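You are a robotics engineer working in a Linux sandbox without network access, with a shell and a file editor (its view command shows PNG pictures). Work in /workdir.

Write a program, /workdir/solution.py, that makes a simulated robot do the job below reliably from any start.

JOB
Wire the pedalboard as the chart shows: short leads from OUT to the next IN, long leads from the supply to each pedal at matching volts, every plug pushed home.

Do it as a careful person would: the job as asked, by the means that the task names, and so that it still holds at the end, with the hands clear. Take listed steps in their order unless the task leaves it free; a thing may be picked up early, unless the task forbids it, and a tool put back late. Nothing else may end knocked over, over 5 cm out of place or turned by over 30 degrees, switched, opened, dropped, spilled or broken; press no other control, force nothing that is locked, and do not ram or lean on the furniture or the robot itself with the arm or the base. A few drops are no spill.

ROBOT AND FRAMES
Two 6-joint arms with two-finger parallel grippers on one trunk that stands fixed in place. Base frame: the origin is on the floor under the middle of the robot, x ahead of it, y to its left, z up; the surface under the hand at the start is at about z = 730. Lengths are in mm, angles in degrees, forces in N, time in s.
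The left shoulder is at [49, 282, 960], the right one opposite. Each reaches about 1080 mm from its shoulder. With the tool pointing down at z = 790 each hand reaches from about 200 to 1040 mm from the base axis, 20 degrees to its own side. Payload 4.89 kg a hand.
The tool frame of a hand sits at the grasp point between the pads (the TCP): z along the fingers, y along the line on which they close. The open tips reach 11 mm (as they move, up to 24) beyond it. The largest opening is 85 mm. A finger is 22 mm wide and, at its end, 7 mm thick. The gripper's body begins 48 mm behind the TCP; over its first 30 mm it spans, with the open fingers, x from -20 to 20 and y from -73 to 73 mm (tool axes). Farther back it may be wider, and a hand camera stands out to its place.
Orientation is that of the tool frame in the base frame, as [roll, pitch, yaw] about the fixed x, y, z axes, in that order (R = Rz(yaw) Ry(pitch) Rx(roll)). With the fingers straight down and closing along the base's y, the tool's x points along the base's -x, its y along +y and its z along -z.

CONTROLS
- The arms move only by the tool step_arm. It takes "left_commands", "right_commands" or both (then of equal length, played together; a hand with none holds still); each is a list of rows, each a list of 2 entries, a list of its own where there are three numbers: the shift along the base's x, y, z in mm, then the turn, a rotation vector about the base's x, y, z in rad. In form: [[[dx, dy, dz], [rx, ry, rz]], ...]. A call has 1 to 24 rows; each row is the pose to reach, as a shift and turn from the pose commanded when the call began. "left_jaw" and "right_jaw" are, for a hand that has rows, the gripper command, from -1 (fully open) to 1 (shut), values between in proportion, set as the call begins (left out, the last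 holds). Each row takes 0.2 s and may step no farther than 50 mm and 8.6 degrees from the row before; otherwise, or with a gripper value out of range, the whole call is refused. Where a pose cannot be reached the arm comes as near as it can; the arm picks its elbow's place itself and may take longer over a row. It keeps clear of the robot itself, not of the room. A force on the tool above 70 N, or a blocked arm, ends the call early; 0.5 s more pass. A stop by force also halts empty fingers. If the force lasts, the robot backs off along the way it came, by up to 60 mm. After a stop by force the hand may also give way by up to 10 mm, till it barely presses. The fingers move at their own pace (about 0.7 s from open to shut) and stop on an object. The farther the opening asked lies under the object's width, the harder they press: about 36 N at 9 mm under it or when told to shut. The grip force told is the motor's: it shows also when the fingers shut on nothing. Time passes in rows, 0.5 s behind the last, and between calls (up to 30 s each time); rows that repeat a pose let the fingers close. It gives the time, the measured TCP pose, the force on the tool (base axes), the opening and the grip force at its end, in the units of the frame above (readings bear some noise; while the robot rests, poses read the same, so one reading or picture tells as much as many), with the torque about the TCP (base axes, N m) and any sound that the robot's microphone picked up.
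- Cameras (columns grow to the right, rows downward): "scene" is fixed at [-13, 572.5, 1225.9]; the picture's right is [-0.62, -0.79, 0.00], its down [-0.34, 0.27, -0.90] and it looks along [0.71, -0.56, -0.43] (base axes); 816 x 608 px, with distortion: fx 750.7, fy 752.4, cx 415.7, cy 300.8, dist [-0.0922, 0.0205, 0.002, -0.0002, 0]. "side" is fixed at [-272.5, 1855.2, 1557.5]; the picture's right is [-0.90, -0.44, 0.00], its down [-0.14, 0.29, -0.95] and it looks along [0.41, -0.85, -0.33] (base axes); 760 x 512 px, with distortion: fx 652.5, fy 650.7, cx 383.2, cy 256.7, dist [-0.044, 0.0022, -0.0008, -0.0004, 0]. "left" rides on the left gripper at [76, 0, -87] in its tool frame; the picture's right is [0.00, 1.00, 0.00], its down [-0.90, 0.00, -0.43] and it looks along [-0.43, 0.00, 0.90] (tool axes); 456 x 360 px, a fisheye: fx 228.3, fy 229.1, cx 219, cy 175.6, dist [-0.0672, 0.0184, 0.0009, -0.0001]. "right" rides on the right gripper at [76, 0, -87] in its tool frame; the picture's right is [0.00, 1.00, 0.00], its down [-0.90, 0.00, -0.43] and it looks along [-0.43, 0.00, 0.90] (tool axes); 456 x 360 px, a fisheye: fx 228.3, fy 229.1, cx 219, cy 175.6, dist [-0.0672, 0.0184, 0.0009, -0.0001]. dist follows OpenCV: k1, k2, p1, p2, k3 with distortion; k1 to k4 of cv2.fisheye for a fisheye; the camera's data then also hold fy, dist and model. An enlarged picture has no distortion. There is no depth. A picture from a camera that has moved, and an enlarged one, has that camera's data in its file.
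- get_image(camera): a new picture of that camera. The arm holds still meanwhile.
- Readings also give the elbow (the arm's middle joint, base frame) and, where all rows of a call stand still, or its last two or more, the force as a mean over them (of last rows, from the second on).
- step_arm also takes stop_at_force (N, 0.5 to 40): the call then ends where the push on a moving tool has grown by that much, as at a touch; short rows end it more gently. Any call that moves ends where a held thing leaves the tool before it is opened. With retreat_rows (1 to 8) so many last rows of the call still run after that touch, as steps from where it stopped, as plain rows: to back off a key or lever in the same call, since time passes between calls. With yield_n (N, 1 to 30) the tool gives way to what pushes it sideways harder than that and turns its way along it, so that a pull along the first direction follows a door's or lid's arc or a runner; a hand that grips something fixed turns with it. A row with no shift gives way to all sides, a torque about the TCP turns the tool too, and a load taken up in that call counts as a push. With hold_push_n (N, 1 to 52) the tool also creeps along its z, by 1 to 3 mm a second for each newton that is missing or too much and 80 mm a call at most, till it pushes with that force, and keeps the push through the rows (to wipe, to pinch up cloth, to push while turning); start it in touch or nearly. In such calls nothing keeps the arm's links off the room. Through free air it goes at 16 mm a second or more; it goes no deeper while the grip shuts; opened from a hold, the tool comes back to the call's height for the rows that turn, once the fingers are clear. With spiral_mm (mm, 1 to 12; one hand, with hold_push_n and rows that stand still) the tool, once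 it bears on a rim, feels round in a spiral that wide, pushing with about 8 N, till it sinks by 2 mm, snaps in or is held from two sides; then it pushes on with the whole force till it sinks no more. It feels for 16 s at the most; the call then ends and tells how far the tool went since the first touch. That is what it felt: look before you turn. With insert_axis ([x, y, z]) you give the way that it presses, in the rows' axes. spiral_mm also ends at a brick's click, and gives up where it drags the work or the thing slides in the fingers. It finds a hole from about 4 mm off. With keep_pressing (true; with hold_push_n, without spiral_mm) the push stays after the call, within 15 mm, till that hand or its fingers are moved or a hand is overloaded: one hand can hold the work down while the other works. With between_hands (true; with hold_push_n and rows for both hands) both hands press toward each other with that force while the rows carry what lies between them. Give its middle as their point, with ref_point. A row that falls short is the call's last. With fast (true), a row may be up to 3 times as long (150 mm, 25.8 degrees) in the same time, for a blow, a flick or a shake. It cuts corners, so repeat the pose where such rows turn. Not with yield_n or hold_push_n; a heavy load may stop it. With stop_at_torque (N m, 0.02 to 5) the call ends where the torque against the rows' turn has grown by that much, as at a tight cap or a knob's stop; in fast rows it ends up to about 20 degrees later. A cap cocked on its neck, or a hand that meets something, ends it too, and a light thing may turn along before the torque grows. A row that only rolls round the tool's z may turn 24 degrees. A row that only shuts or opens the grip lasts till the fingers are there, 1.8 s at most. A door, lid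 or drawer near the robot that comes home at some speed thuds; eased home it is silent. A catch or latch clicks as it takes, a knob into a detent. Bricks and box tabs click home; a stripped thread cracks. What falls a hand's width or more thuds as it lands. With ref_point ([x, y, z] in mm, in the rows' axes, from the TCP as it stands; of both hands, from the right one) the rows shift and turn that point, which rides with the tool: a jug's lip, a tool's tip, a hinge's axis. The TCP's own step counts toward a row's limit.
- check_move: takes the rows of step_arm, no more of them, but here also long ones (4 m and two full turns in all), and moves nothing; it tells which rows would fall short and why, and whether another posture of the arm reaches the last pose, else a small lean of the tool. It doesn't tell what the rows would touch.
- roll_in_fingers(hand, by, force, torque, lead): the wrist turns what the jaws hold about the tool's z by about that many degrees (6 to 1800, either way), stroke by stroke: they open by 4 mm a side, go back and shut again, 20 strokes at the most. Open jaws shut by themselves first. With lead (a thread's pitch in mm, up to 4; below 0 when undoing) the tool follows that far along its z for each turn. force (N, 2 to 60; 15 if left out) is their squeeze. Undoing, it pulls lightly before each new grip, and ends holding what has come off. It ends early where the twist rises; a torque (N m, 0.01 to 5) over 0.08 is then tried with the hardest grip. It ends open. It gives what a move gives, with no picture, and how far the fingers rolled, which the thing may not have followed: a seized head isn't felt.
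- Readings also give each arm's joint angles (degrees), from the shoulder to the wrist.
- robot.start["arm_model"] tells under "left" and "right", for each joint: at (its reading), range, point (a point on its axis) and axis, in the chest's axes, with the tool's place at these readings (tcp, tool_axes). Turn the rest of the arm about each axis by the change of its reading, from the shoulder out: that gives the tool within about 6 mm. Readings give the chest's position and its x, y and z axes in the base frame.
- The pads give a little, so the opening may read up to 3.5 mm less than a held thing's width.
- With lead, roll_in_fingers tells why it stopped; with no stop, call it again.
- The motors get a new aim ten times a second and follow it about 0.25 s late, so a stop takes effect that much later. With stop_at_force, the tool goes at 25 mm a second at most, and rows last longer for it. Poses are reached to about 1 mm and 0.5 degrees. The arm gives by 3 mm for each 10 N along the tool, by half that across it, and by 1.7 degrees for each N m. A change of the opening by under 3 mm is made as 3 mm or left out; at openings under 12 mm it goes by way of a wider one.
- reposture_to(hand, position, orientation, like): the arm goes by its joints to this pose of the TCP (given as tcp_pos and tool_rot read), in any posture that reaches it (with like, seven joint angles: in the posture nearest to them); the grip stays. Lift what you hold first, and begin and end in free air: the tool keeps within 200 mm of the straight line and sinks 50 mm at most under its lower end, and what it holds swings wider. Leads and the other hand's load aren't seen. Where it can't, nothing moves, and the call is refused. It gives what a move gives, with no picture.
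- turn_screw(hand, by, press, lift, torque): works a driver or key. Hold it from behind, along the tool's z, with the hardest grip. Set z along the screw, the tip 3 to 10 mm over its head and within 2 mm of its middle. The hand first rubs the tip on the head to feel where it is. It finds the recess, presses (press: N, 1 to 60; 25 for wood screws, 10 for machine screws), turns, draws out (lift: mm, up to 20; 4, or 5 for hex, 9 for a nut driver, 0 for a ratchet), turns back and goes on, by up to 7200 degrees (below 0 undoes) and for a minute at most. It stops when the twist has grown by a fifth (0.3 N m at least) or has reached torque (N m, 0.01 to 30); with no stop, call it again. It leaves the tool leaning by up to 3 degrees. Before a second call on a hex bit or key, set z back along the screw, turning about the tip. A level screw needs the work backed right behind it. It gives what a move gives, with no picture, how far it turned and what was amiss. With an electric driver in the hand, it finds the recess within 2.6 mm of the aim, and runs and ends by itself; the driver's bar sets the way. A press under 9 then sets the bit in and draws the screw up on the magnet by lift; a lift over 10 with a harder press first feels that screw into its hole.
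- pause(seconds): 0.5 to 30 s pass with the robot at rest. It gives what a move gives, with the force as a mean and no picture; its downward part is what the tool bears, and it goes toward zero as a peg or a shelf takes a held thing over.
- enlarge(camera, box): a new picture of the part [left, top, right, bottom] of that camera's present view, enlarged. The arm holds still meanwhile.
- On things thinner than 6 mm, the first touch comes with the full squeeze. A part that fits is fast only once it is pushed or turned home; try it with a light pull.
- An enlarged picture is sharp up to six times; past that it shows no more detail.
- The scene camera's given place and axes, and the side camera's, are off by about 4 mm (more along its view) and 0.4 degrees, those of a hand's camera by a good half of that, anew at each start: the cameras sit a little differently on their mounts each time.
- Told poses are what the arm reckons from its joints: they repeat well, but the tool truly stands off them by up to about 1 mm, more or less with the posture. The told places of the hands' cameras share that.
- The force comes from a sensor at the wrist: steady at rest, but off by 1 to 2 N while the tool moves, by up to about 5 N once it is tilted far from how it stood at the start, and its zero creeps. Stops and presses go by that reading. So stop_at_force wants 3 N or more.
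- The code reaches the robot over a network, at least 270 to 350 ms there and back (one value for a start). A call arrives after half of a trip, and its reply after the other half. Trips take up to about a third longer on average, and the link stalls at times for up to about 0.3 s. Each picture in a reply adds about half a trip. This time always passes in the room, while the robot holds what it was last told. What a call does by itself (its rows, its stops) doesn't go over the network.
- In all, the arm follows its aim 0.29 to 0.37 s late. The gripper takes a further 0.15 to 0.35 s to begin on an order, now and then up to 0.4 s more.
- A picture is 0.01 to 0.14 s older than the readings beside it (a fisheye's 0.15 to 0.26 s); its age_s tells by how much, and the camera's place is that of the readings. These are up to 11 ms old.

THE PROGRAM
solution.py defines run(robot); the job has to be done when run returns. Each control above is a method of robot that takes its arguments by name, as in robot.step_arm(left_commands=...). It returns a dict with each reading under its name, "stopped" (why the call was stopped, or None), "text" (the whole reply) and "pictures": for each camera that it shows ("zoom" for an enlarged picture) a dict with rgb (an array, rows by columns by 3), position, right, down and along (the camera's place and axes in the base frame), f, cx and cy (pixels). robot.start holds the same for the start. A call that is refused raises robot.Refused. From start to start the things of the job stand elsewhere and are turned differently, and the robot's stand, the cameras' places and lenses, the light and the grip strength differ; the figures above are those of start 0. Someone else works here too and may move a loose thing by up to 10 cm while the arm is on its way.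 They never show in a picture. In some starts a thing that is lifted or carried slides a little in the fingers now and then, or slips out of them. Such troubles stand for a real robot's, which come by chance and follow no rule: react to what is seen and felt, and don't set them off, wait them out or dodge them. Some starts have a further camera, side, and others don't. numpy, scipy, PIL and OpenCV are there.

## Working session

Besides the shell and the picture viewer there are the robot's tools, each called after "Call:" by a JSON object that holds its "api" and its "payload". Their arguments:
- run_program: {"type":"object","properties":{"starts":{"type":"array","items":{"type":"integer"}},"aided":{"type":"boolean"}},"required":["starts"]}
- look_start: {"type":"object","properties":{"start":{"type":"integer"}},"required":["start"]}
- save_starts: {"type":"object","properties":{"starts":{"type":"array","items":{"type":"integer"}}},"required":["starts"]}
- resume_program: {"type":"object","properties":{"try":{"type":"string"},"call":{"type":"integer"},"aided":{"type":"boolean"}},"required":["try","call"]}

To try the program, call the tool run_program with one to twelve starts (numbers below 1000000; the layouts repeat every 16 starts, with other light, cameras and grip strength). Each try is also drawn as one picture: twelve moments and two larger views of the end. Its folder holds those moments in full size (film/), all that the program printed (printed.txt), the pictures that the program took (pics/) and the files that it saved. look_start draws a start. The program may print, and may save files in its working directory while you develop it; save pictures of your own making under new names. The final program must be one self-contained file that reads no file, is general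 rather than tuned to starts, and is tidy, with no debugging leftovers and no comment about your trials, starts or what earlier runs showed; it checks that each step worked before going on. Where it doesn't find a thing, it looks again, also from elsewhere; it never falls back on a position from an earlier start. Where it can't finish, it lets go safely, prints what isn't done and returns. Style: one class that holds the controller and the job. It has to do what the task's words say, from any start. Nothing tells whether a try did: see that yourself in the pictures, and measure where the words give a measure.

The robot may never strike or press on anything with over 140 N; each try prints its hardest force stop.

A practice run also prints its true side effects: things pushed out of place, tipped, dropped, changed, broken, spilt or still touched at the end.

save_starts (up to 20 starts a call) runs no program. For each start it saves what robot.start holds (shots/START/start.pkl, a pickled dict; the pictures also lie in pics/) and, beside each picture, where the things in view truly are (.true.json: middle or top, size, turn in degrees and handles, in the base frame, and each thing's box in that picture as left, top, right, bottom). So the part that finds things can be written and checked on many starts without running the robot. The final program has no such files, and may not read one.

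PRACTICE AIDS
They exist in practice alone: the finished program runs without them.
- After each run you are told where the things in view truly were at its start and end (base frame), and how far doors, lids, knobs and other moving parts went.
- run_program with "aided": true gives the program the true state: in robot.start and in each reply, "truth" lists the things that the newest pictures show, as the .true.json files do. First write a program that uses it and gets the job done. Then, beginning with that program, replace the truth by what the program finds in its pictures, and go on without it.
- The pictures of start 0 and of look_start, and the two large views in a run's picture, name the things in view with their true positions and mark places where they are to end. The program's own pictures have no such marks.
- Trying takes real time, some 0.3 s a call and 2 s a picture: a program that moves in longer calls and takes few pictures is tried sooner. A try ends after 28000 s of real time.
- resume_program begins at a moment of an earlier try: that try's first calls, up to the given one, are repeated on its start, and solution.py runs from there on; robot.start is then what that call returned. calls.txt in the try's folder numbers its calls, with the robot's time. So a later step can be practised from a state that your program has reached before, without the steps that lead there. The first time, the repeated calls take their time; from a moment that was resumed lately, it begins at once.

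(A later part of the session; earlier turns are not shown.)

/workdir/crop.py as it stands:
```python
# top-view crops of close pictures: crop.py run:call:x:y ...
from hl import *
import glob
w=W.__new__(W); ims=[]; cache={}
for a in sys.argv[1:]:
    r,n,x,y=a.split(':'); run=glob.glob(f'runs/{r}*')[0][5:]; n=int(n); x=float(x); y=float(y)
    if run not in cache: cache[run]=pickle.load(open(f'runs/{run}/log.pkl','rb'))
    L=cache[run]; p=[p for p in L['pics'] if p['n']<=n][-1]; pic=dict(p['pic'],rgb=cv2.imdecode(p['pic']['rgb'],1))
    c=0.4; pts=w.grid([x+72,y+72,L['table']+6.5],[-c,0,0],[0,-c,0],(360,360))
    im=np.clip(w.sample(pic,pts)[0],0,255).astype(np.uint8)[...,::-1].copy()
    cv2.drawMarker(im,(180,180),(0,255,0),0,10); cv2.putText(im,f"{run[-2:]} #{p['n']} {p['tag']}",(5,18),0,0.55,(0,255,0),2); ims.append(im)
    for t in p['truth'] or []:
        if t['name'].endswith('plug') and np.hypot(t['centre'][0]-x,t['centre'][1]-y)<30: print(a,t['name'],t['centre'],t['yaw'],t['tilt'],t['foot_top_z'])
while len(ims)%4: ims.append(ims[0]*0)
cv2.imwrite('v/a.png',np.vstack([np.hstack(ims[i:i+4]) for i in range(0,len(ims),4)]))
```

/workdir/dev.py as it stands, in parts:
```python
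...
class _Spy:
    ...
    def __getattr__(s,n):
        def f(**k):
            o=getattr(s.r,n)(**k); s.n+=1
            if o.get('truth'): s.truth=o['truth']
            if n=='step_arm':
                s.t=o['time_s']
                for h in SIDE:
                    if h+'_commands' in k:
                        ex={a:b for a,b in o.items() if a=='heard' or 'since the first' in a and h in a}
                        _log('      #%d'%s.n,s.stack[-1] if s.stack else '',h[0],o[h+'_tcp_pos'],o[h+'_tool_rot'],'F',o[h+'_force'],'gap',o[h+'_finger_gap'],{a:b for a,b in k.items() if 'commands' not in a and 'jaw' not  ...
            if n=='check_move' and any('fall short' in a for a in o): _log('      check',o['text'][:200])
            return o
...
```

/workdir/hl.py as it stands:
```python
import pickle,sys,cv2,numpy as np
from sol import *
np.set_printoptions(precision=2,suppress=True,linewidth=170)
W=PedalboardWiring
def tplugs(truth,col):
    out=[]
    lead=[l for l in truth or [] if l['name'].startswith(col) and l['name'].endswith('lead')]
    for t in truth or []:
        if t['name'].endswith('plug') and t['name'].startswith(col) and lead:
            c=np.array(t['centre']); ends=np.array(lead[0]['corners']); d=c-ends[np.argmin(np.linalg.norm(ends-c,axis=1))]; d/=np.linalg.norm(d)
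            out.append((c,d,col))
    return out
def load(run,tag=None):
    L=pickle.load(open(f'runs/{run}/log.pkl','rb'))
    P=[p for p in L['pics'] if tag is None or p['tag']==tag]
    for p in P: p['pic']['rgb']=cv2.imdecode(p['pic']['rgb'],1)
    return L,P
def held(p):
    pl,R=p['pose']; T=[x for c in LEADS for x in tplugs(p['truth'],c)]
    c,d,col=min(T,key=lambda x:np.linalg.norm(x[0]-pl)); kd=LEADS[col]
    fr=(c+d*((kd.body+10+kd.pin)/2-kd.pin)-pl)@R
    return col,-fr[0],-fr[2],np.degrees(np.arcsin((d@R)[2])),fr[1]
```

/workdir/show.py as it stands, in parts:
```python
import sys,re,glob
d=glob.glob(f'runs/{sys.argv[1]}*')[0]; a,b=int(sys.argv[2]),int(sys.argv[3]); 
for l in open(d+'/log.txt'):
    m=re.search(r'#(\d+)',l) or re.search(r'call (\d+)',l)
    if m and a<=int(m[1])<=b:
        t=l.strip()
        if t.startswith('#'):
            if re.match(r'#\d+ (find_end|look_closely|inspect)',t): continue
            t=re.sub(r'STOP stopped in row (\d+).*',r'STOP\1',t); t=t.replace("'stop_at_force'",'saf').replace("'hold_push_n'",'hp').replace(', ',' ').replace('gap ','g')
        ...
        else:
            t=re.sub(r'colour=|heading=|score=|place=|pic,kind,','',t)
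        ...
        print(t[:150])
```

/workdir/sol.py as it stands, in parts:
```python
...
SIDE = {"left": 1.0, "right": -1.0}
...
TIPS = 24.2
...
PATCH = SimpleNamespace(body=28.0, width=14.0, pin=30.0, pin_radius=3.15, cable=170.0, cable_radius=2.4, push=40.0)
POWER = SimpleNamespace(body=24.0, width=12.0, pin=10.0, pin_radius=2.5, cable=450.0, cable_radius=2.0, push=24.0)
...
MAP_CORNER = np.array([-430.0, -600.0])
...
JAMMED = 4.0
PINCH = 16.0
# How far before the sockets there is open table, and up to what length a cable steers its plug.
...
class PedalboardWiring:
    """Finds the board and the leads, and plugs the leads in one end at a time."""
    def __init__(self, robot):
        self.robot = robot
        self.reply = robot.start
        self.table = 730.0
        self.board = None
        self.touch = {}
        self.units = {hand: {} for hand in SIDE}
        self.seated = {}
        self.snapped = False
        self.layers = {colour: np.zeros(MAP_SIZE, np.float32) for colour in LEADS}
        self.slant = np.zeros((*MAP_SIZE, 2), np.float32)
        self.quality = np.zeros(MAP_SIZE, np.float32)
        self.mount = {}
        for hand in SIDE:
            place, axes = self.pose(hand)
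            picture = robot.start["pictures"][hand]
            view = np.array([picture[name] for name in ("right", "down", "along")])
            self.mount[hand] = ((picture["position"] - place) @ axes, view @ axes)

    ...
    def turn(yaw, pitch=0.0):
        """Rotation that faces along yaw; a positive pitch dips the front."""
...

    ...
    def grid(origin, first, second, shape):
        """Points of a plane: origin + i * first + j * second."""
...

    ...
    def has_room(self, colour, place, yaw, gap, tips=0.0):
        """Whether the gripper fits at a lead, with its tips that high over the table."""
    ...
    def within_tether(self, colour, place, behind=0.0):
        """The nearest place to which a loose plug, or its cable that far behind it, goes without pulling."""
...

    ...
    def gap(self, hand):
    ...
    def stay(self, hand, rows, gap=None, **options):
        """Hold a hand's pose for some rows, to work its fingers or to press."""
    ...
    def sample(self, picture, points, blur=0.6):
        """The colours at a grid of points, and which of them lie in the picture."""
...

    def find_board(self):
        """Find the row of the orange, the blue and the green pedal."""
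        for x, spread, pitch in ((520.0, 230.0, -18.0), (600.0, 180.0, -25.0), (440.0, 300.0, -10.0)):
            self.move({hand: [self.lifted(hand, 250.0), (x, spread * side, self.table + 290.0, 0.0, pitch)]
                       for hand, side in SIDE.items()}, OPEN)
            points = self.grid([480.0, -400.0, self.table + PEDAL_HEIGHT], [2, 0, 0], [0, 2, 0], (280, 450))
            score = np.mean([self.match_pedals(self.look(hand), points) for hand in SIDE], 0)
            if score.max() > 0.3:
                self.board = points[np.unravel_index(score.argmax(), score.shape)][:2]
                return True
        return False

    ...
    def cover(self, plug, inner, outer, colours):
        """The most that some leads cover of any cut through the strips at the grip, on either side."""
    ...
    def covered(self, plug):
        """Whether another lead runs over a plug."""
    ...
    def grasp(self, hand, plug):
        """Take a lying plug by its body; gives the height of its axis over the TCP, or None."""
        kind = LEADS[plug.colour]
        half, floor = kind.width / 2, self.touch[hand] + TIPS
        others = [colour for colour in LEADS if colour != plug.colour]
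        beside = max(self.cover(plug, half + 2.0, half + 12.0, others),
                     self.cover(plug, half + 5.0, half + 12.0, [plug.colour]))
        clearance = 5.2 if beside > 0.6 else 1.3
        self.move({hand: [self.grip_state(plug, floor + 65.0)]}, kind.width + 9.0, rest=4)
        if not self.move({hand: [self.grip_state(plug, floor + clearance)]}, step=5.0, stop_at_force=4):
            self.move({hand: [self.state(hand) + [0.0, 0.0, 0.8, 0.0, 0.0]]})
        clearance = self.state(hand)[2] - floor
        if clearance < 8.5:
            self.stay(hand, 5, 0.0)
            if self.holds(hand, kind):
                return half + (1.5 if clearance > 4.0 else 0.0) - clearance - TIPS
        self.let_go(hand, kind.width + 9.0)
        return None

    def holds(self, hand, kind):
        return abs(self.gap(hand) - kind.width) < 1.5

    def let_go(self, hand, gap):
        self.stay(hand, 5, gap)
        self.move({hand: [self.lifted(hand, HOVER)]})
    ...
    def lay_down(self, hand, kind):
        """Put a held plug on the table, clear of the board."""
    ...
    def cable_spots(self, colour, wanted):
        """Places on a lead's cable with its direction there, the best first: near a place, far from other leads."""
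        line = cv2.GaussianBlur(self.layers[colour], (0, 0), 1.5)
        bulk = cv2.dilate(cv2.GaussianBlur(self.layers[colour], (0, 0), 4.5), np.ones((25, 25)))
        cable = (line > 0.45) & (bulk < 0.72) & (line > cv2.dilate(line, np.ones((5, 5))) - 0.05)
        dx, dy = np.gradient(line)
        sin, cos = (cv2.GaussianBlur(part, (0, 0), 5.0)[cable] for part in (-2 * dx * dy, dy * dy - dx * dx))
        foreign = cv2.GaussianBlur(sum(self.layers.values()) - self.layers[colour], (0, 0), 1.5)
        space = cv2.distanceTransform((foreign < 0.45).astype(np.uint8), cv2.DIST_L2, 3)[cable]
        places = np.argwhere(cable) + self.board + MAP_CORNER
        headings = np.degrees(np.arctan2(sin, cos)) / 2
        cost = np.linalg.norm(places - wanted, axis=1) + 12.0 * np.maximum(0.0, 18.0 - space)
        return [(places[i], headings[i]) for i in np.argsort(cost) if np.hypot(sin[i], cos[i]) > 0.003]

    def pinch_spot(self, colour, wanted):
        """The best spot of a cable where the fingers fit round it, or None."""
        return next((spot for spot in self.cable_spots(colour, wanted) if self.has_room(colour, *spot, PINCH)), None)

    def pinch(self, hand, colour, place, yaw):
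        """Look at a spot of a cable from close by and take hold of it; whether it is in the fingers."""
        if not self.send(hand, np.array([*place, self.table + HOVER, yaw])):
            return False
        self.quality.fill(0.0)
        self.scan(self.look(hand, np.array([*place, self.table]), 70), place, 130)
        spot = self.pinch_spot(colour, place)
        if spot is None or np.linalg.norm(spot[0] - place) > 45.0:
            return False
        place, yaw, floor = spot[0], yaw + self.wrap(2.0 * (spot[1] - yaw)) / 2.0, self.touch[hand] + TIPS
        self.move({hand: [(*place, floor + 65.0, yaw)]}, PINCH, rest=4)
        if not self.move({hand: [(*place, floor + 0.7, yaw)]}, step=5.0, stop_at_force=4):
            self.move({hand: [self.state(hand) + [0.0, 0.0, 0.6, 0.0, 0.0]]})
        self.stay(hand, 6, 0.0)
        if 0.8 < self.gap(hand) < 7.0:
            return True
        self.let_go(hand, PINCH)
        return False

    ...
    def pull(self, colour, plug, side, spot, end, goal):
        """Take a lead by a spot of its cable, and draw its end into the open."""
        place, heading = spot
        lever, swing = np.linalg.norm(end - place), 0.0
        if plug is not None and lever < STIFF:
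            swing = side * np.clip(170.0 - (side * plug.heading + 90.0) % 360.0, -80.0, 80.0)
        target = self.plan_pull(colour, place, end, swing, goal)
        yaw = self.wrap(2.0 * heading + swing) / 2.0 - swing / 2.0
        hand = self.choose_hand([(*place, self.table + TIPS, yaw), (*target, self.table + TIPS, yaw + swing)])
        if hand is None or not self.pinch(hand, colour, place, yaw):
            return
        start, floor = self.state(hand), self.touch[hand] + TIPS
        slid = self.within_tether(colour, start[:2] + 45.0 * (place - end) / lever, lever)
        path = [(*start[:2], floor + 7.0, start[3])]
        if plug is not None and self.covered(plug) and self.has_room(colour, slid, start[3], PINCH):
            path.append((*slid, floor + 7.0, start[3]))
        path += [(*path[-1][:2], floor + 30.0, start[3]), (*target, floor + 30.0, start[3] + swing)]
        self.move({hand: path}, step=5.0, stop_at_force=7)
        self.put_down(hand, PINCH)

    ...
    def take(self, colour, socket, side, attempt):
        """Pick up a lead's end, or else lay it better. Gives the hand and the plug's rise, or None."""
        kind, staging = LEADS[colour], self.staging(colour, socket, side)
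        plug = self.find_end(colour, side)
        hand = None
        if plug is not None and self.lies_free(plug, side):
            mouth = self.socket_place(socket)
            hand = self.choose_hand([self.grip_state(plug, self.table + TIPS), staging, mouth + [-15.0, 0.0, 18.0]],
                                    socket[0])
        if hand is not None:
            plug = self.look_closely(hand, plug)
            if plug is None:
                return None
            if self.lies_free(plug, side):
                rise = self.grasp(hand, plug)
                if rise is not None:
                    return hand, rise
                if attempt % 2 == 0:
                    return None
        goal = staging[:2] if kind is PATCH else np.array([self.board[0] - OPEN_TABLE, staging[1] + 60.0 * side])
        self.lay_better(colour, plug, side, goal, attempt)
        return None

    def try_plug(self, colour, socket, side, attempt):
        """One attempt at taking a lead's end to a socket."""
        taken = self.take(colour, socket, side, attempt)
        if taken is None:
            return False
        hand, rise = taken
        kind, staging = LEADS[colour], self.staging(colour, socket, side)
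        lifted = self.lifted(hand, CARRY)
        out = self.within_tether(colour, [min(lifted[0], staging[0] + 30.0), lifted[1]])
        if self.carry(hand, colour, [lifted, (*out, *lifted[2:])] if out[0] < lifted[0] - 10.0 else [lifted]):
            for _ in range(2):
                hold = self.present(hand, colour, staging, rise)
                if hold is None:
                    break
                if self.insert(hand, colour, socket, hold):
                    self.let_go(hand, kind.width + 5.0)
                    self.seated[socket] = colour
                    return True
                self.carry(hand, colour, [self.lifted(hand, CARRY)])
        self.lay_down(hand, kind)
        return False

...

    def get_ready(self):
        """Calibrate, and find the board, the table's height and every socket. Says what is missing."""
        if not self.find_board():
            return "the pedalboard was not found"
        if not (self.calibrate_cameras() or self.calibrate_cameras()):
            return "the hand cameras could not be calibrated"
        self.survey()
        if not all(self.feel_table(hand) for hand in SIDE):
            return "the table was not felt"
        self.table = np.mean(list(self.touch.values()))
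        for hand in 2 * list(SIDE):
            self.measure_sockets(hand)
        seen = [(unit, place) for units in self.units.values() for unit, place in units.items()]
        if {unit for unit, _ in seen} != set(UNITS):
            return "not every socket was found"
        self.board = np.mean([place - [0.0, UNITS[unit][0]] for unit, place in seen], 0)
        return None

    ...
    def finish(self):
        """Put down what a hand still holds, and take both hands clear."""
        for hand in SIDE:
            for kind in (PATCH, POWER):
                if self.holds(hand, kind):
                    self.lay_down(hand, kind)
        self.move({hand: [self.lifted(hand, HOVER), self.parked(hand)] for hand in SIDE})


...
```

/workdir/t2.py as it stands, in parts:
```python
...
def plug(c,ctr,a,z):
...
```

View /workdir/v/top.png

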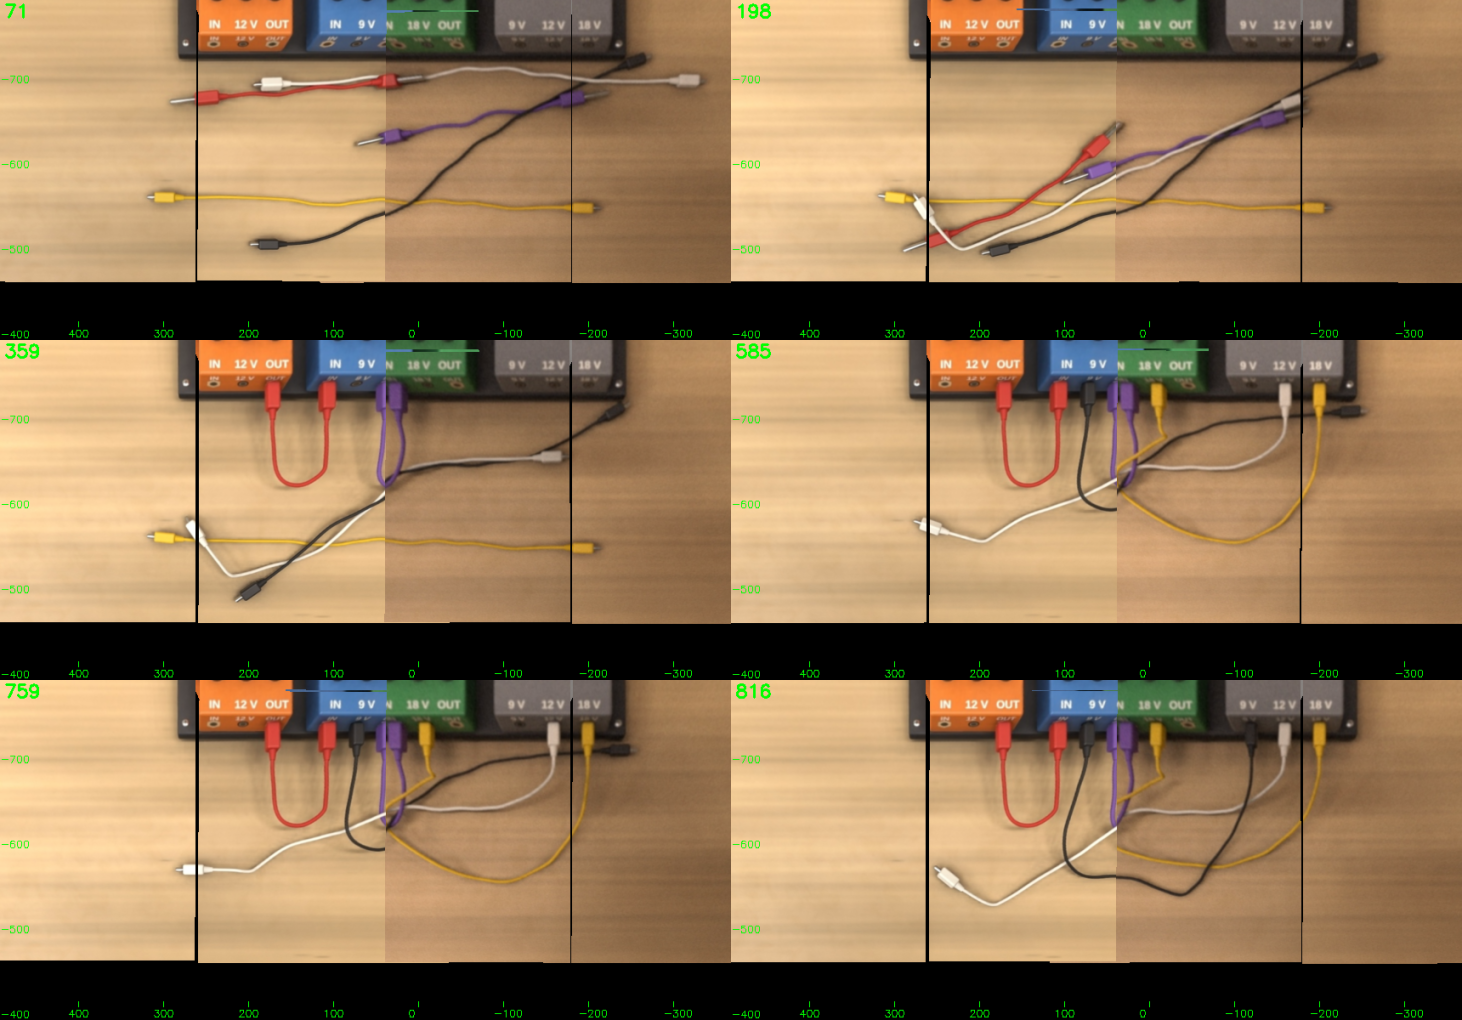

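```bash
cd /workdir; python3 top.py 016_start66 130 300 432 455 482 515; python3 show.py 016_start66 432 515 | grep -E "find_end|plan_pull|sweep |pull l|pull r|pinch \(" | cut -c1-110
```

```text
find_end (white,1) -> {white 118.00 0.74 [678.0,51.0]} #447
#450 sweep r [675.2 -66.8 847.5] p0 y0 F [-1.0 -0.4 0.6] g0.0
#451 sweep r [674.5 -67.0 819.3] p-1 y-0 F [-0.6 0.4 1.3] g0.0
#452 sweep r [675.0 -67.5 770.2] p0 y-0 F [-0.1 -0.2 1.1] g0.0 {saf: 4}
#453 sweep r [675.0 -66.8 754.7] p0 y-0 F [-0.1 -0.1 0.9] g0.0 {saf: 4}
#454 sweep r [595.1 -66.8 754.6] p0 y-0 F [0.5 0.1 1.1] g0.0 {saf: 15}
#455 sweep r [595.4 -66.9 848.5] p0 y-0 F [-0.5 -0.1 -0.3] g0.0
sweep (white,[696.8,15.6]) -> None #455
find_end (white,1) -> {white 62.00 0.60 [650.0,52.0]} #470
plan_pull (white,[619.0,-33.0],[650.0,52.0],0.00,[543.0,152.0]) -> [488.8,76.2] #470
pinch (left,white,[619.0,-33.0],62.75) -> True #478
#479 pull l [612.5 -62.4 762.8] p-0 y62 F [3.9 1.1 0.8] g2.8 {saf: 7} STOP9
#480 pull l [614.1 -61.4 758.4] p-0 y62 F [3.8 1.1 0.5] g2.8 {saf: 5} STOP3
#481 pull l [613.2 -61.6 757.8] p-0 y62 F [0.9 0.0 -0.1] g15.6
#482 pull l [612.6 -61.4 847.6] p-0 y62 F [0.2 -0.6 -0.7] g15.6
find_end (white,1) -> None #497
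plan_pull (white,[631.0,-45.0],[640.0,43.0],0.00,[543.0,152.0]) -> [471.2,13.1] #497
pinch (right,white,[631.0,-45.0],74.21) -> True #505
#506 pull r [566.8 -21.9 784.4] p0 y76 F [-0.7 0.6 1.9] g2.8 {saf: 7}
#507 pull r [531.3 -9.3 784.1] p-0 y76 F [2.1 -0.6 0.5] g2.8 {saf: 7} STOP10
#508 pull r [531.4 -9.1 757.8] p-0 y75 F [3.6 -1.7 2.2] g2.8 {saf: 5}
#509 pull r [534.0 -9.4 758.8] p-0 y75 F [3.3 -1.6 1.2] g15.9
#510 pull r [532.3 -9.6 845.4] p-0 y75 F [6.0 -1.9 -2.2] g16.8
find_end (white,1) -> {white 80.00 0.93 [584.0,60.0]} #515
```

View /workdir/v/top.png

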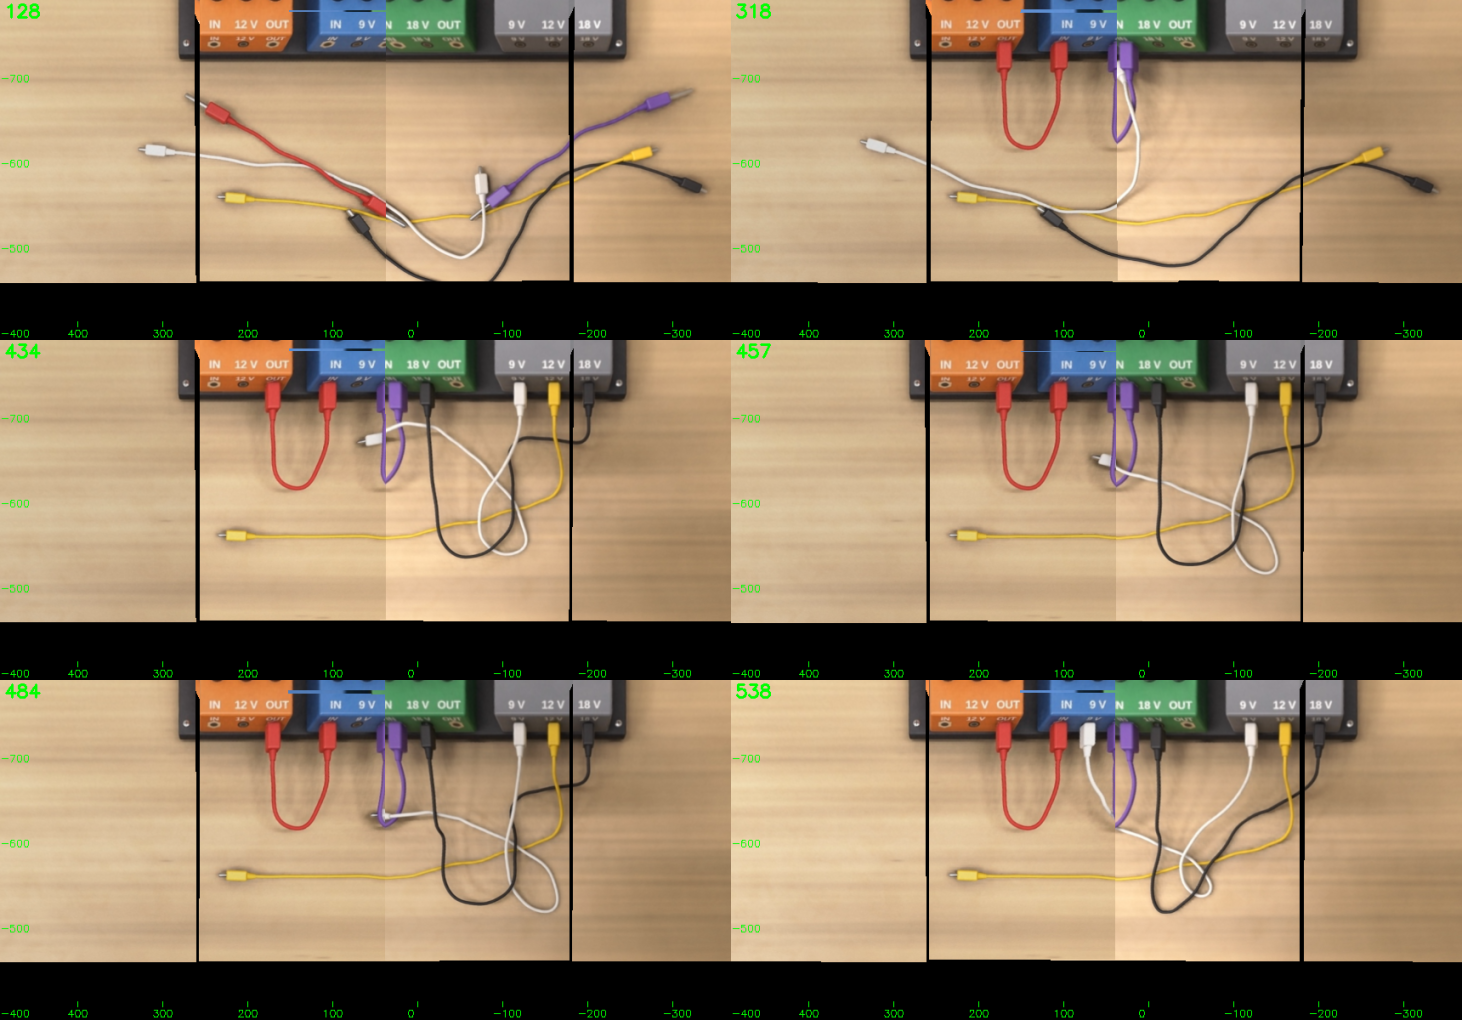

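```bash
cd /workdir; python3 - <<'E'
s=open('sol.py').read()
def rep(a,b,n=1):
    global s
    assert s.count(a)==n,(a,s.count(a))
    s=s.replace(a,b)
rep('''        self.snapped = False
        self.layers''','''        self.snapped = False
        self.missed = []
        self.layers''')
rep('''        if clearance < 8.5:
            self.stay(hand, 5, 0.0)
            if self.holds(hand, kind):
                return half + (1.5 if clearance > 4.0 else 0.0) - clearance - TIPS
        self.let_go(hand, kind.width + 9.0)
        return None

    def holds(self, hand, kind):
        return abs(self.gap(hand) - kind.width) < 1.5
''','''        if clearance < 8.5:
            self.stay(hand, 5, 0.0)
            on_edge = self.gap(hand) > kind.width + 1.5
            if self.holds(hand, kind) and not (on_edge and crowded):
                return (self.gap(hand) / 2 if on_edge else half) + (1.5 if clearance > 4.0 else 0.0) - clearance - TIPS
        self.let_go(hand, kind.width + 9.0)
        return None

    def holds(self, hand, kind):
        """Whether the fingers are on a plug's body, by its faces or by its edges."""
        return kind.width - 1.5 < self.gap(hand) < 1.45 * kind.width and self.reply[hand + "_gripper_force"] > 5.0
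''')
rep('''        beside = max(self.cover(plug, half + 2.0, half + 12.0, others),
                     self.cover(plug, half + 5.0, half + 12.0, [plug.colour]))
        clearance = 5.2 if beside > 0.6 else 1.3
''','''        crowded = max(self.cover(plug, half + 2.0, half + 12.0, others),
                      self.cover(plug, half + 5.0, half + 12.0, [plug.colour])) > 0.6
        clearance = 5.2 if crowded else 1.3
''')
rep('''                    self.let_go(hand, kind.width + 5.0)
                    self.seated''','''                    self.let_go(hand, max(kind.width + 5.0, self.gap(hand) + 3.5))
                    self.seated''')
rep('''        self.let_go(hand, kind.width + 5.0)
        return held''','''        self.let_go(hand, max(kind.width + 5.0, self.gap(hand) + 3.5))
        return held''')
rep('''        foreign = cv2.GaussianBlur(sum(self.layers.values()) - self.layers[colour], (0, 0), 1.5)
        space = cv2.distanceTransform((foreign < 0.45).astype(np.uint8), cv2.DIST_L2, 3)[cable]
        places = np.argwhere(cable) + self.board + MAP_CORNER
        headings = np.degrees(np.arctan2(sin, cos)) / 2
        cost = np.linalg.norm(places - wanted, axis=1) + 12.0 * np.maximum(0.0, 18.0 - space)
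''','''        places = np.argwhere(cable) + self.board + MAP_CORNER
        headings = np.degrees(np.arctan2(sin, cos)) / 2
        cost = np.linalg.norm(places - wanted, axis=1) + 120.0 * sum(np.linalg.norm(places - missed, axis=1) < 30.0
                                                                     for missed in self.missed)
        foreign = sum(self.layers.values()) - self.layers[colour]
        for blur, level, room in ((1.5, 0.45, 18.0), (4.5, 0.7, 30.0)):
            free = (cv2.GaussianBlur(foreign, (0, 0), blur) < level).astype(np.uint8)
            cost += 12.0 * np.maximum(0.0, room - cv2.distanceTransform(free, cv2.DIST_L2, 3)[cable])
''')
rep('''    def pinch_spot(self, colour, wanted):
        """The best spot of a cable where the fingers fit round it, or None."""
        return next((spot for spot in self.cable_spots(colour, wanted) if self.has_room(colour, *spot, PINCH)), None)
''','''    def pinch_spot(self, colour, wanted, within=np.inf):
        """The best spot of a cable where the fingers fit round it, or None."""
        return next((spot for spot in self.cable_spots(colour, wanted)
                     if np.linalg.norm(spot[0] - wanted) < within and self.has_room(colour, *spot, PINCH)), None)
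''')
rep('''        spot = self.pinch_spot(colour, place)
        if spot is None or np.linalg.norm(spot[0] - place) > 45.0:
''','''        spot = self.pinch_spot(colour, place, 35.0)
        if spot is None:
''')
rep('''        if hand is None or not self.pinch(hand, colour, place, yaw):
            return
''','''        if hand is None or not self.pinch(hand, colour, place, yaw):
            self.missed.append(place)
            return
        self.missed.clear()
''')
rep('''                    return hand, rise
                if attempt % 2 == 0:
                    return None
''','''                    return hand, rise
''')
rep('''            for kind in (PATCH, POWER):
                if self.holds(hand, kind):
                    self.lay_down(hand, kind)
''','''            if self.holds(hand, PATCH) or self.holds(hand, POWER):
                self.lay_down(hand, PATCH)
''')
rep('PINCH = 16.0','PINCH = 15.0')
open('sol.py','w').write(s)
E
awk 'length>120{print FILENAME": "FNR": "length}' sol.py
grep -h -o "left_gripper_force: [-0-9.]*" -r runs/016_start61/calls.txt | head -3; head -c 600 runs/016_start61/calls.txt; sed -n 575,600p runs/016_start61/calls.txt | cut -c1-100
cat > mkres.py <<'E'
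# mkres.py run call "code using s" -> solution.py that restores the job's state and runs the code
import sys,pickle,glob,re,numpy as np
d=glob.glob(f'runs/{sys.argv[1]}*')[0]; n=int(sys.argv[2]); L=pickle.load(open(d+'/log.pkl','rb'))
seated=[p for p in L['pics'] if p['n']>n][0]['seated']
st=dict(board=L['board'],units=L['units'],touch=L['touch'],table=L['table'],mount=L['mount'],seated=seated)
code=f'''
import base64
_ST=pickle.loads(base64.b64decode({__import__("base64").b64encode(pickle.dumps(st))!r}))
def _wire(s):
    for k,v in _ST.items(): setattr(s,k,v)
    {sys.argv[3]}
    return []
PedalboardWiring.wire=_wire
_run2=run
def run(robot):
    robot.start['pictures']={{h:robot.get_image(camera=h)['pictures'][h] for h in SIDE}}
    _run2(robot)
'''
open('solution.py','w').write(open('sol.py').read()+open('dev.py').read()+code)
E
sed -i "s/'gap',o\[h+'_finger_gap'\],/'gap',o[h+'_finger_gap'],'gf',o[h+'_gripper_force'],/" dev.py
python3 mkres.py 016_start61 583 "s.try_plug('white',('DRIVE','12 V'),1,0); s.check('white',('DRIVE','12 V')); s.push_again('left',('DRIVE','12 V'),'white',0.0); s.check('white',('DRIVE','12 V'))"; python3 -c "import solution"
```

```text
1 1.9 s step_arm
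2 2.2 s get_image
3 2.8 s get_image
4 5.8 s step_arm
5 6.2 s enlarge
6 6.6 s enlarge
7 7.1 s enlarge
8 7.5 s enlarge
9 9.7 s step_arm
10 10.0 s enlarge
11 10.4 s enlarge
12 13.5 s step_arm
13 13.8 s enlarge
14 14.3 s enlarge
15 14.8 s enlarge
16 15.4 s enlarge
17 18.6 s step_arm
18 21.2 s step_arm
19 22.8 s step_arm
20 25.4 s step_arm
21 27.2 s step_arm
22 30.0 s step_arm
23 33.8 s step_arm
24 35.4 s step_arm
25 38.1 s step_arm
26 39.9 s step_arm
27 42.9 s step_arm
28 43.2 s check_move
29 47.4 s step_arm
30 47.7 s enlarge
31 48.1 s check_move
32 51.1 s step_arm
33 51.4 s enlar575 1107.8 s step_arm
576 1108.1 s enlarge
577 1112.4 s step_arm
578 1114.7 s step_arm
579 1117.9 s step_arm
580 1121.8 s step_arm
581 1124.6 s step_arm
582 1126.8 s step_arm
583 1128.4 s step_arm
584 1132.2 s step_arm
585 1132.5 s enlarge
586 1133.0 s enlarge
587 1133.6 s enlarge
588 1134.1 s enlarge
589 1137.4 s step_arm
590 1137.8 s check_move
591 1141.2 s step_arm
592 1141.5 s enlarge
593 1143.7 s step_arm
594 1147.6 s step_arm
595 1150.0 s step_arm
596 1152.2 s step_arm
597 1154.0 s step_arm
598 1157.4 s step_arm
599 1157.7 s enlarge
600 1158.2 s enlarge
```

Call:
{"api": "resume_program", "payload": {"try": "016_start61", "call": 583, "aided": true}}

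```text
start 61: the program ran to its end; ended at 1237 s after 49 calls; force stops 0; side effects: none; picture: runs/017_start61/film.png
truly, at the start (base frame, mm): red patch lead middle [687.0, 141.0, 733.0]; red patch plug middle [676.0, 259.0, 737.0], turned 173.0 degrees; red patch plug middle [698.0, 24.0, 740.0], turned -2.0 degrees; purple patch lead middle [657.0, -75.0, 733.0]; purple patch plug middle [631.0, 40.0, 737.0], turned 108.0 degrees; purple patch plug middle [684.0, -190.0, 737.0], turned 110.0 degrees; black power lead middle [684.0, -64.0, 732.0]; black power plug middle [622.0, 173.0, 736.0], turned 104.0 degrees; black power plug middle [749.0, -301.0, 736.0], turned 104.0 degrees; white power lead middle [710.0, -72.0, 733.0]; white power plug middle [693.0, 173.0, 738.0], turned 2.0 degrees; white power plug middle [700.0, -315.0, 736.0], turned 128.0 degrees; yellow power lead middle [556.0, 52.0, 732.0]; yellow power plug middle [562.0, 298.0, 736.0], turned 88.0 degrees; yellow power plug middle [550.0, -193.0, 736.0], turned 107.0 degrees; wiring chart middle [951.0, 20.0, 863.0], turned -90.0 degrees
truly, at the end (base frame, mm): red patch lead middle [648.0, 150.0, 763.0]; red patch plug middle [720.0, 181.0, 771.0], turned -89.0 degrees; red patch plug middle [720.0, 123.0, 771.0], turned 72.0 degrees; purple patch lead middle [648.0, 32.0, 759.0]; purple patch plug middle [720.0, 61.0, 771.0], turned -162.0 degrees; purple patch plug middle [720.0, 3.0, 771.0], turned -29.0 degrees; black power lead middle [660.0, -21.0, 749.0]; black power plug middle [712.0, 92.0, 771.0], turned 177.0 degrees; black power plug middle [710.0, -236.0, 736.0], turned 43.0 degrees; white power lead middle [643.0, 24.0, 757.0]; white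 power plug middle [712.0, 212.0, 771.0], turned 91.0 degrees; white power plug middle [712.0, -162.0, 771.0], turned -12.0 degrees; yellow power lead middle [612.0, -82.0, 749.0]; yellow power plug middle [712.0, -28.0, 771.0], turned -138.0 degrees; yellow power plug middle [712.0, -198.0, 771.0], turned -6.0 degrees
```

```bash
cd /workdir; python3 show.py 017_start61 8 60 | cut -c1-130
```

```text
look_closely -> {white 70.00 0.91 [574.4,259.1]} #9
lies_free -> True #9
#10 grasp l [572.8 253.0 818.9] p-0 y70 F [-1.8 -0.1 0.7] g21.6 gf 0.0
#11 grasp l [572.7 253.2 755.9] p-0 y70 F [-2.1 -0.3 0.3] g21.6 gf 0.0 {saf: 4}
#12 grasp l [572.8 253.2 755.8] p-0 y70 F [-2.2 -0.5 0.3] g16.8 gf 40.5
grasp -> -17.40 #12
take -> (left,-17.40) #12
#13 try_plug l [572.1 253.5 818.2] p0 y70 F [-1.9 -0.2 -0.2] g16.8 gf 39.4 {saf: 7}
#14 present l [587.5 212.4 818.2] p0 y50 F [-2.4 0.0 0.1] g16.8 gf 39.4 {saf: 7}
#16 present l [599.3 190.0 818.2] p0 y50 F [-1.9 0.0 0.4] g16.8 gf 39.6 {saf: 7}
#18 present l [613.5 211.9 818.3] p-0 y50 F [-2.5 -0.3 0.4] g16.8 gf 40.2 {saf: 7}
measure_hold ((pic,pic,pic),kind,-17.40) -> {front=17.60 rise=-18.17 pitch=2.50 1.08} #19 TRUE front 15.9 rise -17.4 pitch 0.3
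present -> {front=17.60 rise=-18.17 pitch=2.50 1.08} #19
#20 insert l [685.6 212.4 818.1] p-3 y0 F [-2.6 -0.5 0.1] g16.8 gf 40.0 {saf: 7}
#21 insert l [689.3 212.1 788.6] p-2 y0 F [-2.0 -0.5 0.2] g16.8 gf 40.1 {saf: 7}
#22 insert l [701.8 211.9 787.6] p-2 y-0 F [-10.5 0.9 -0.4] g16.8 gf 39.7 {saf: 15}
#23 push_home l [706.9 211.8 787.9] p-1 y-0 F [-26.2 2.6 2.9] g16.8 gf 40.4 {hp: 24.0}  {'heard': 'snap'}
#24 push_home l [706.4 211.9 787.5] p-2 y-0 F [-3.1 -0.3 -3.3] g16.8 gf 39.7 {hp: 2}
push_home (left,kind) -> True #24
insert -> True #24
#25 try_plug l [706.3 212.0 788.8] p-2 y-0 F [-2.0 -0.6 0.3] g20.0 gf 0.0
#26 try_plug l [706.1 212.0 848.2] p-2 y-0 F [-1.9 -0.6 0.2] g20.0 gf 0.1
try_plug -> True #26
inspect (left,(DRIVE,12 V),kind) -> 0.40 #28
check (white,(DRIVE,12 V)) -> True #28
#29 push_again l [705.9 212.4 817.4] p-0 y-0 F [-2.2 0.0 0.8] g16.8 gf 0.0
#30 push_again l [706.0 212.2 791.9] p-0 y-0 F [-2.0 -0.6 0.6] g16.8 gf 0.2 {saf: 6}
#31 push_again l [705.9 212.0 791.9] p-0 y0 F [-2.4 -1.1 0.4] g16.8 gf 39.8
#32 push_home l [706.7 211.8 792.4] p1 y0 F [-24.2 -0.1 5.9] g16.8 gf 39.9 {hp: 24.0}
#33 push_home l [709.6 211.9 790.9] p2 y0 F [-33.0 1.4 5.4] g16.8 gf 39.6 {hp: 34.0}
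#34 push_home l [708.6 211.7 790.6] p0 y0 F [-1.6 -0.4 0.2] g16.8 gf 40.2 {hp: 2}
push_home (left,kind) -> False #34
#35 push_again l [709.0 212.3 792.4] p0 y0 F [-2.1 0.3 -0.1] g20.5 gf 0.1
#36 push_again l [709.5 211.7 847.9] p-0 y0 F [-1.5 0.0 0.0] g20.5 gf 0.1
push_again (left,(DRIVE,12 V),white,0.00) -> True #36
inspect (left,(DRIVE,12 V),kind) -> 0.80 #38
#39 push_again l [705.2 212.2 817.7] p-0 y0 F [-1.8 0.1 0.7] g17.2 gf 0.0
#40 push_again l [705.0 211.9 792.3] p-0 y0 F [-2.1 0.1 0.4] g17.2 gf 0.0 {saf: 6}
#41 push_again l [705.0 212.0 792.3] p-0 y0 F [-2.1 0.5 0.3] g16.8 gf 39.6
#42 push_home l [706.0 211.9 792.4] p1 y0 F [-25.3 2.5 6.1] g16.8 gf 40.2 {hp: 24.0}
#43 push_home l [709.7 211.6 790.6] p2 y0 F [-30.7 2.1 4.9] g16.8 gf 39.6 {hp: 34.0}
#44 push_home l [708.9 211.8 790.3] p0 y0 F [-1.3 -0.7 0.3] g16.8 gf 39.5 {hp: 2}
push_home (left,kind) -> False #44
#45 push_again l [709.2 212.0 792.5] p0 y0 F [-1.9 0.0 0.5] g20.5 gf 0.0
#46 push_again l [709.4 212.0 847.8] p-0 y0 F [-1.8 0.4 -0.1] g20.5 gf 0.0
push_again (left,(DRIVE,12 V),white,0.80) -> True #46
check (white,(DRIVE,12 V)) -> True #46
#47  l [380.1 379.7 1000.0] p0 y0 F [-1.9 -0.1 0.0] g20.5 gf 0.1
#47  r [380.1 -380.4 1000.6] p0 y0 F [-0.2 -1.0 1.1] g84.9 gf 0.1
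```

```bash
cd /workdir; cat > t22.py <<'E'
from hl import *
import glob
w=W.__new__(W); ims=[]
for st in range(48,64):
    d=glob.glob(f'runs/01[56]_start{st}')[0]; L=pickle.load(open(d+'/log.pkl','rb')); face,mid=L['board']
    S=[p for p in L['pics'] if p['tag'] in('get_ready',)][:4]
    pts=w.grid([face+95,mid+175,L['table']+59],[-0.7,0,0],[0,-0.7,0],(140,715)); im=np.zeros((140,715,3),np.float32); q=np.full((140,715),1e9)
    for p in S:
        pic=dict(p['pic'],rgb=cv2.imdecode(p['pic']['rgb'],1)); c,seen=w.sample(pic,pts); dd=np.linalg.norm(pts-pic['position'],axis=-1)
        x,y,z=np.moveaxis((pts-pic['position'])@pic['view'].T,-1,0); dd+=500*~((y<0.1*z)|((abs(x)<0.26*z)&(y<0.5*z)))
        b=seen&(dd<q); im[b]=c[b]; q[b]=dd[b]
    im=im.astype(np.uint8)[...,::-1].copy(); cv2.putText(im,str(st%16),(5,18),0,0.6,(255,255,255),2); ims.append(im)
cv2.imwrite('v/a.png',np.vstack([np.hstack(ims[i:i+2]) for i in range(0,16,2)]))
E
python3 t22.py; ls shots | tr '\n' ' '; ls v | tr '\n' ' '
```

```text
0 1 10 11 12 13 14 15 2 3 4 5 6 7 8 9 a.png hands.png hold.png m.png m1.png m2.png m3.png scene0.png scene1.png scene2.png scene3.png seat.png top.png 
```

View /workdir/v/a.png

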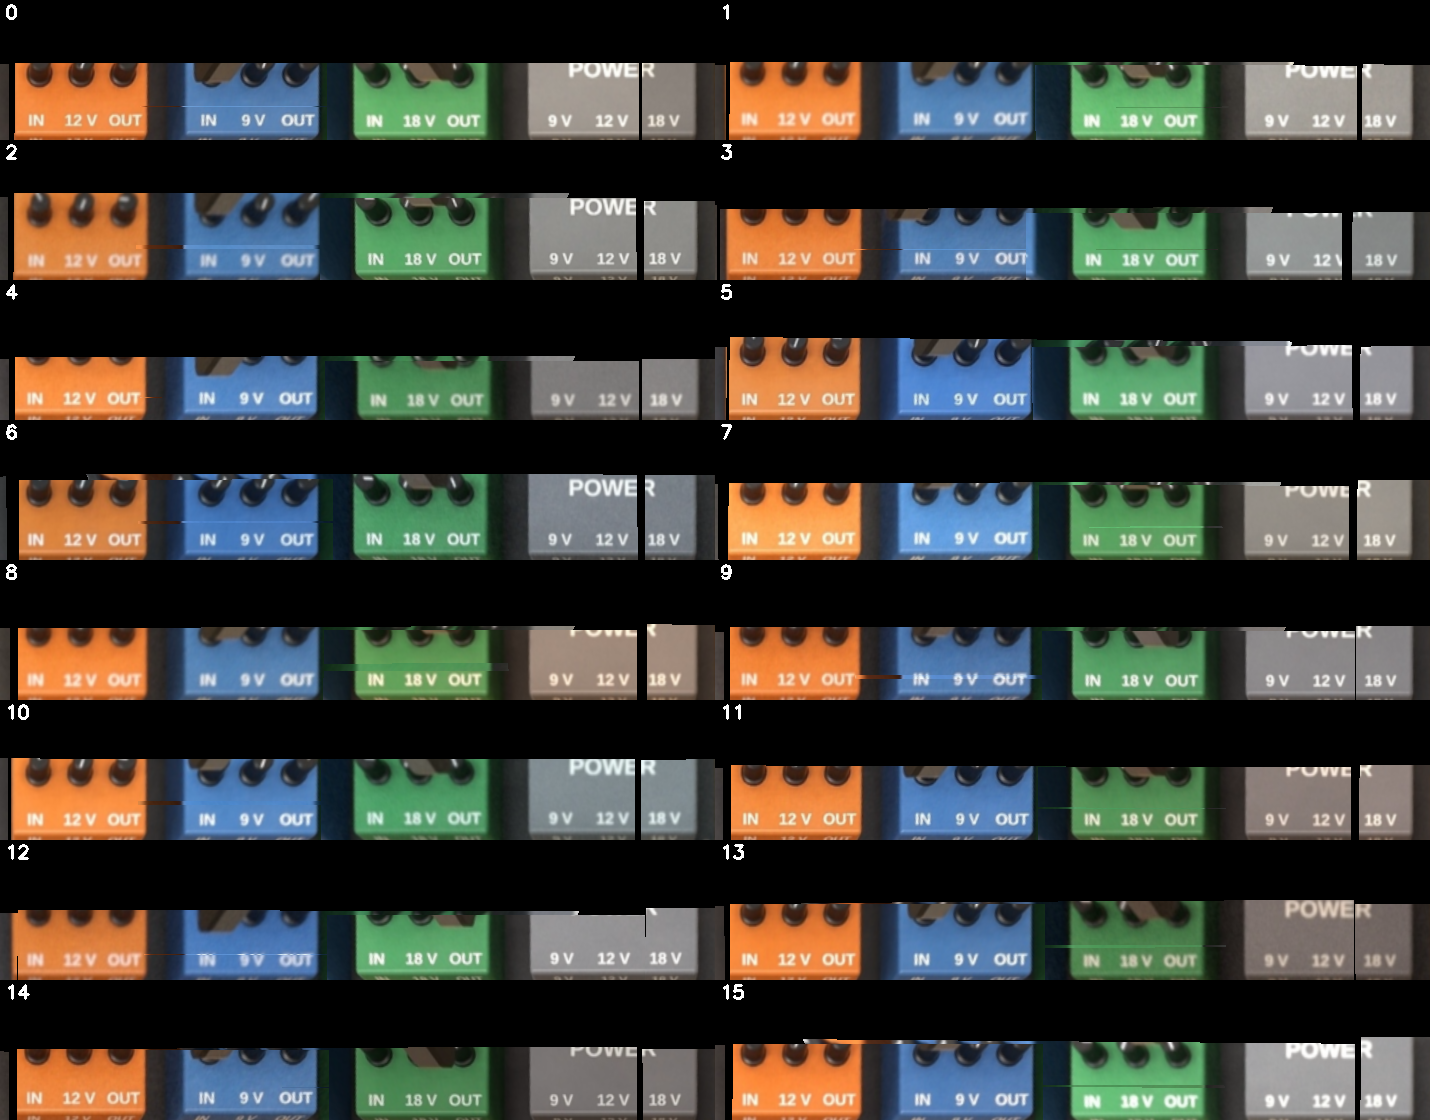

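```bash
cd /workdir; cat > t23.py <<'E'
from hl import *
import glob
w=W.__new__(W); ims=[]
for st in range(48,64):
    d=glob.glob(f'runs/01[56]_start{st}')[0]; L=pickle.load(open(d+'/log.pkl','rb')); face,mid=L['board']
    p=[p for p in L['pics'] if p['tag']=='find_board'][1]
    pic=dict(p['pic'],rgb=cv2.imdecode(p['pic']['rgb'],1))
    pts=w.grid([face+230,mid+130,990],[0,0,-1.2],[0,-1.2,0],(200,355))
    im=w.sample(pic,pts,0.3)[0].astype(np.uint8)[...,::-1].copy(); cv2.putText(im,str(st%16),(5,18),0,0.6,(0,0,255),2); ims.append(im)
cv2.imwrite('v/a.png',np.vstack([np.hstack(ims[i:i+4]) for i in range(0,16,4)]))
E
python3 t23.py
```

```text
(no output)
```

View /workdir/v/a.png

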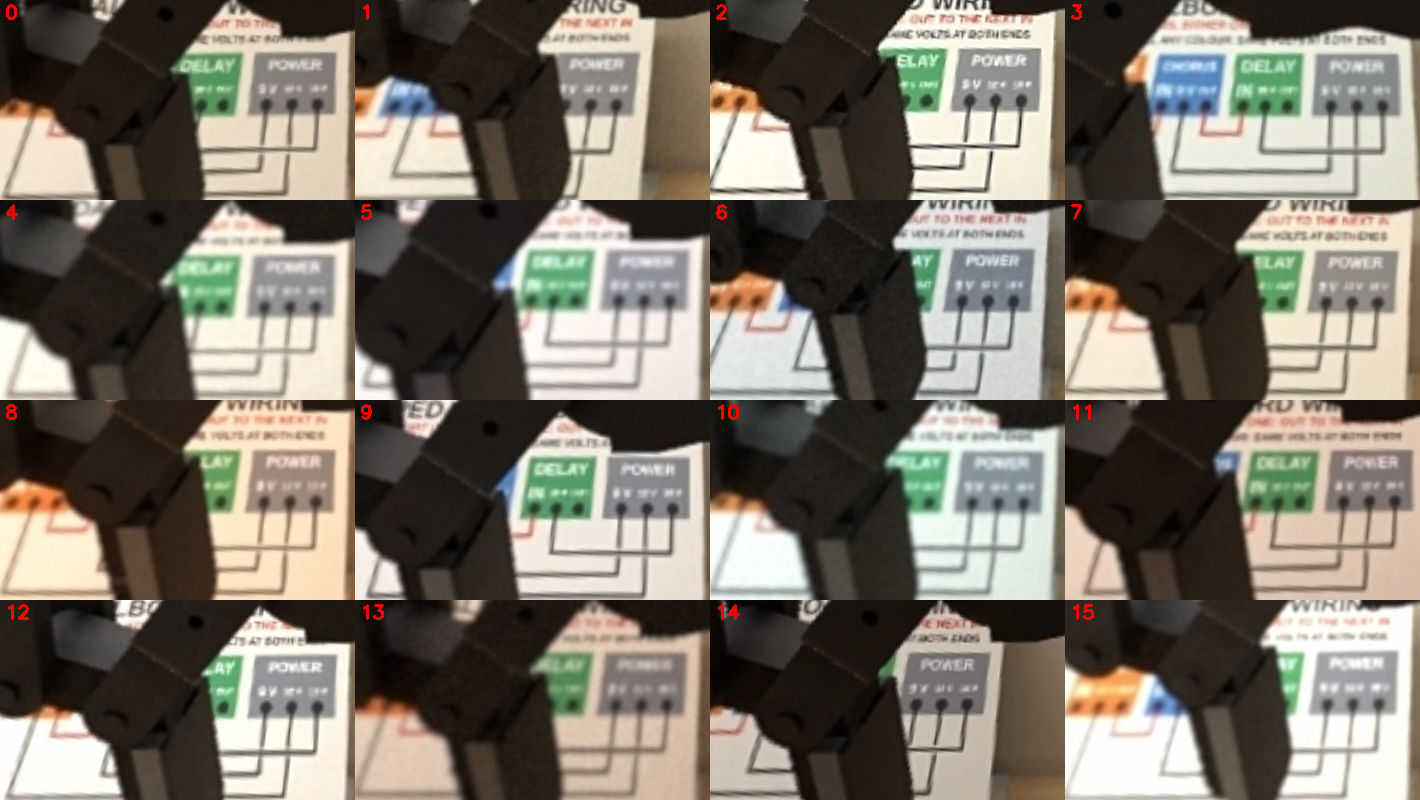

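```bash
cd /workdir; python3 - <<'E'
s=open('sol.py').read()
def rep(a,b,n=1):
    global s
    assert s.count(a)==n,(a,s.count(a))
    s=s.replace(a,b)
rep('''        slid = self.within_tether(colour, start[:2] + 45.0 * (place - end) / lever, lever)
        path = [(*start[:2], floor + 7.0, start[3])]
        if plug is not None and self.covered(plug) and self.has_room(colour, slid, start[3], PINCH):
            path.append((*slid, floor + 7.0, start[3]))
''','''        path = [(*start[:2], floor + 7.0, start[3])]
        if plug is not None and self.covered(plug):
            slid = self.within_tether(colour, start[:2] - 45.0 * self.turn(plug.heading)[:2, 0], lever)
            if self.has_room(colour, slid, start[3], PINCH):
                path.append((*slid, floor + 7.0, start[3]))
''')
open('sol.py','w').write(s)
E
cat sol.py dev.py > solution.py; python3 -c "import solution"
```

```text
(no output)
```

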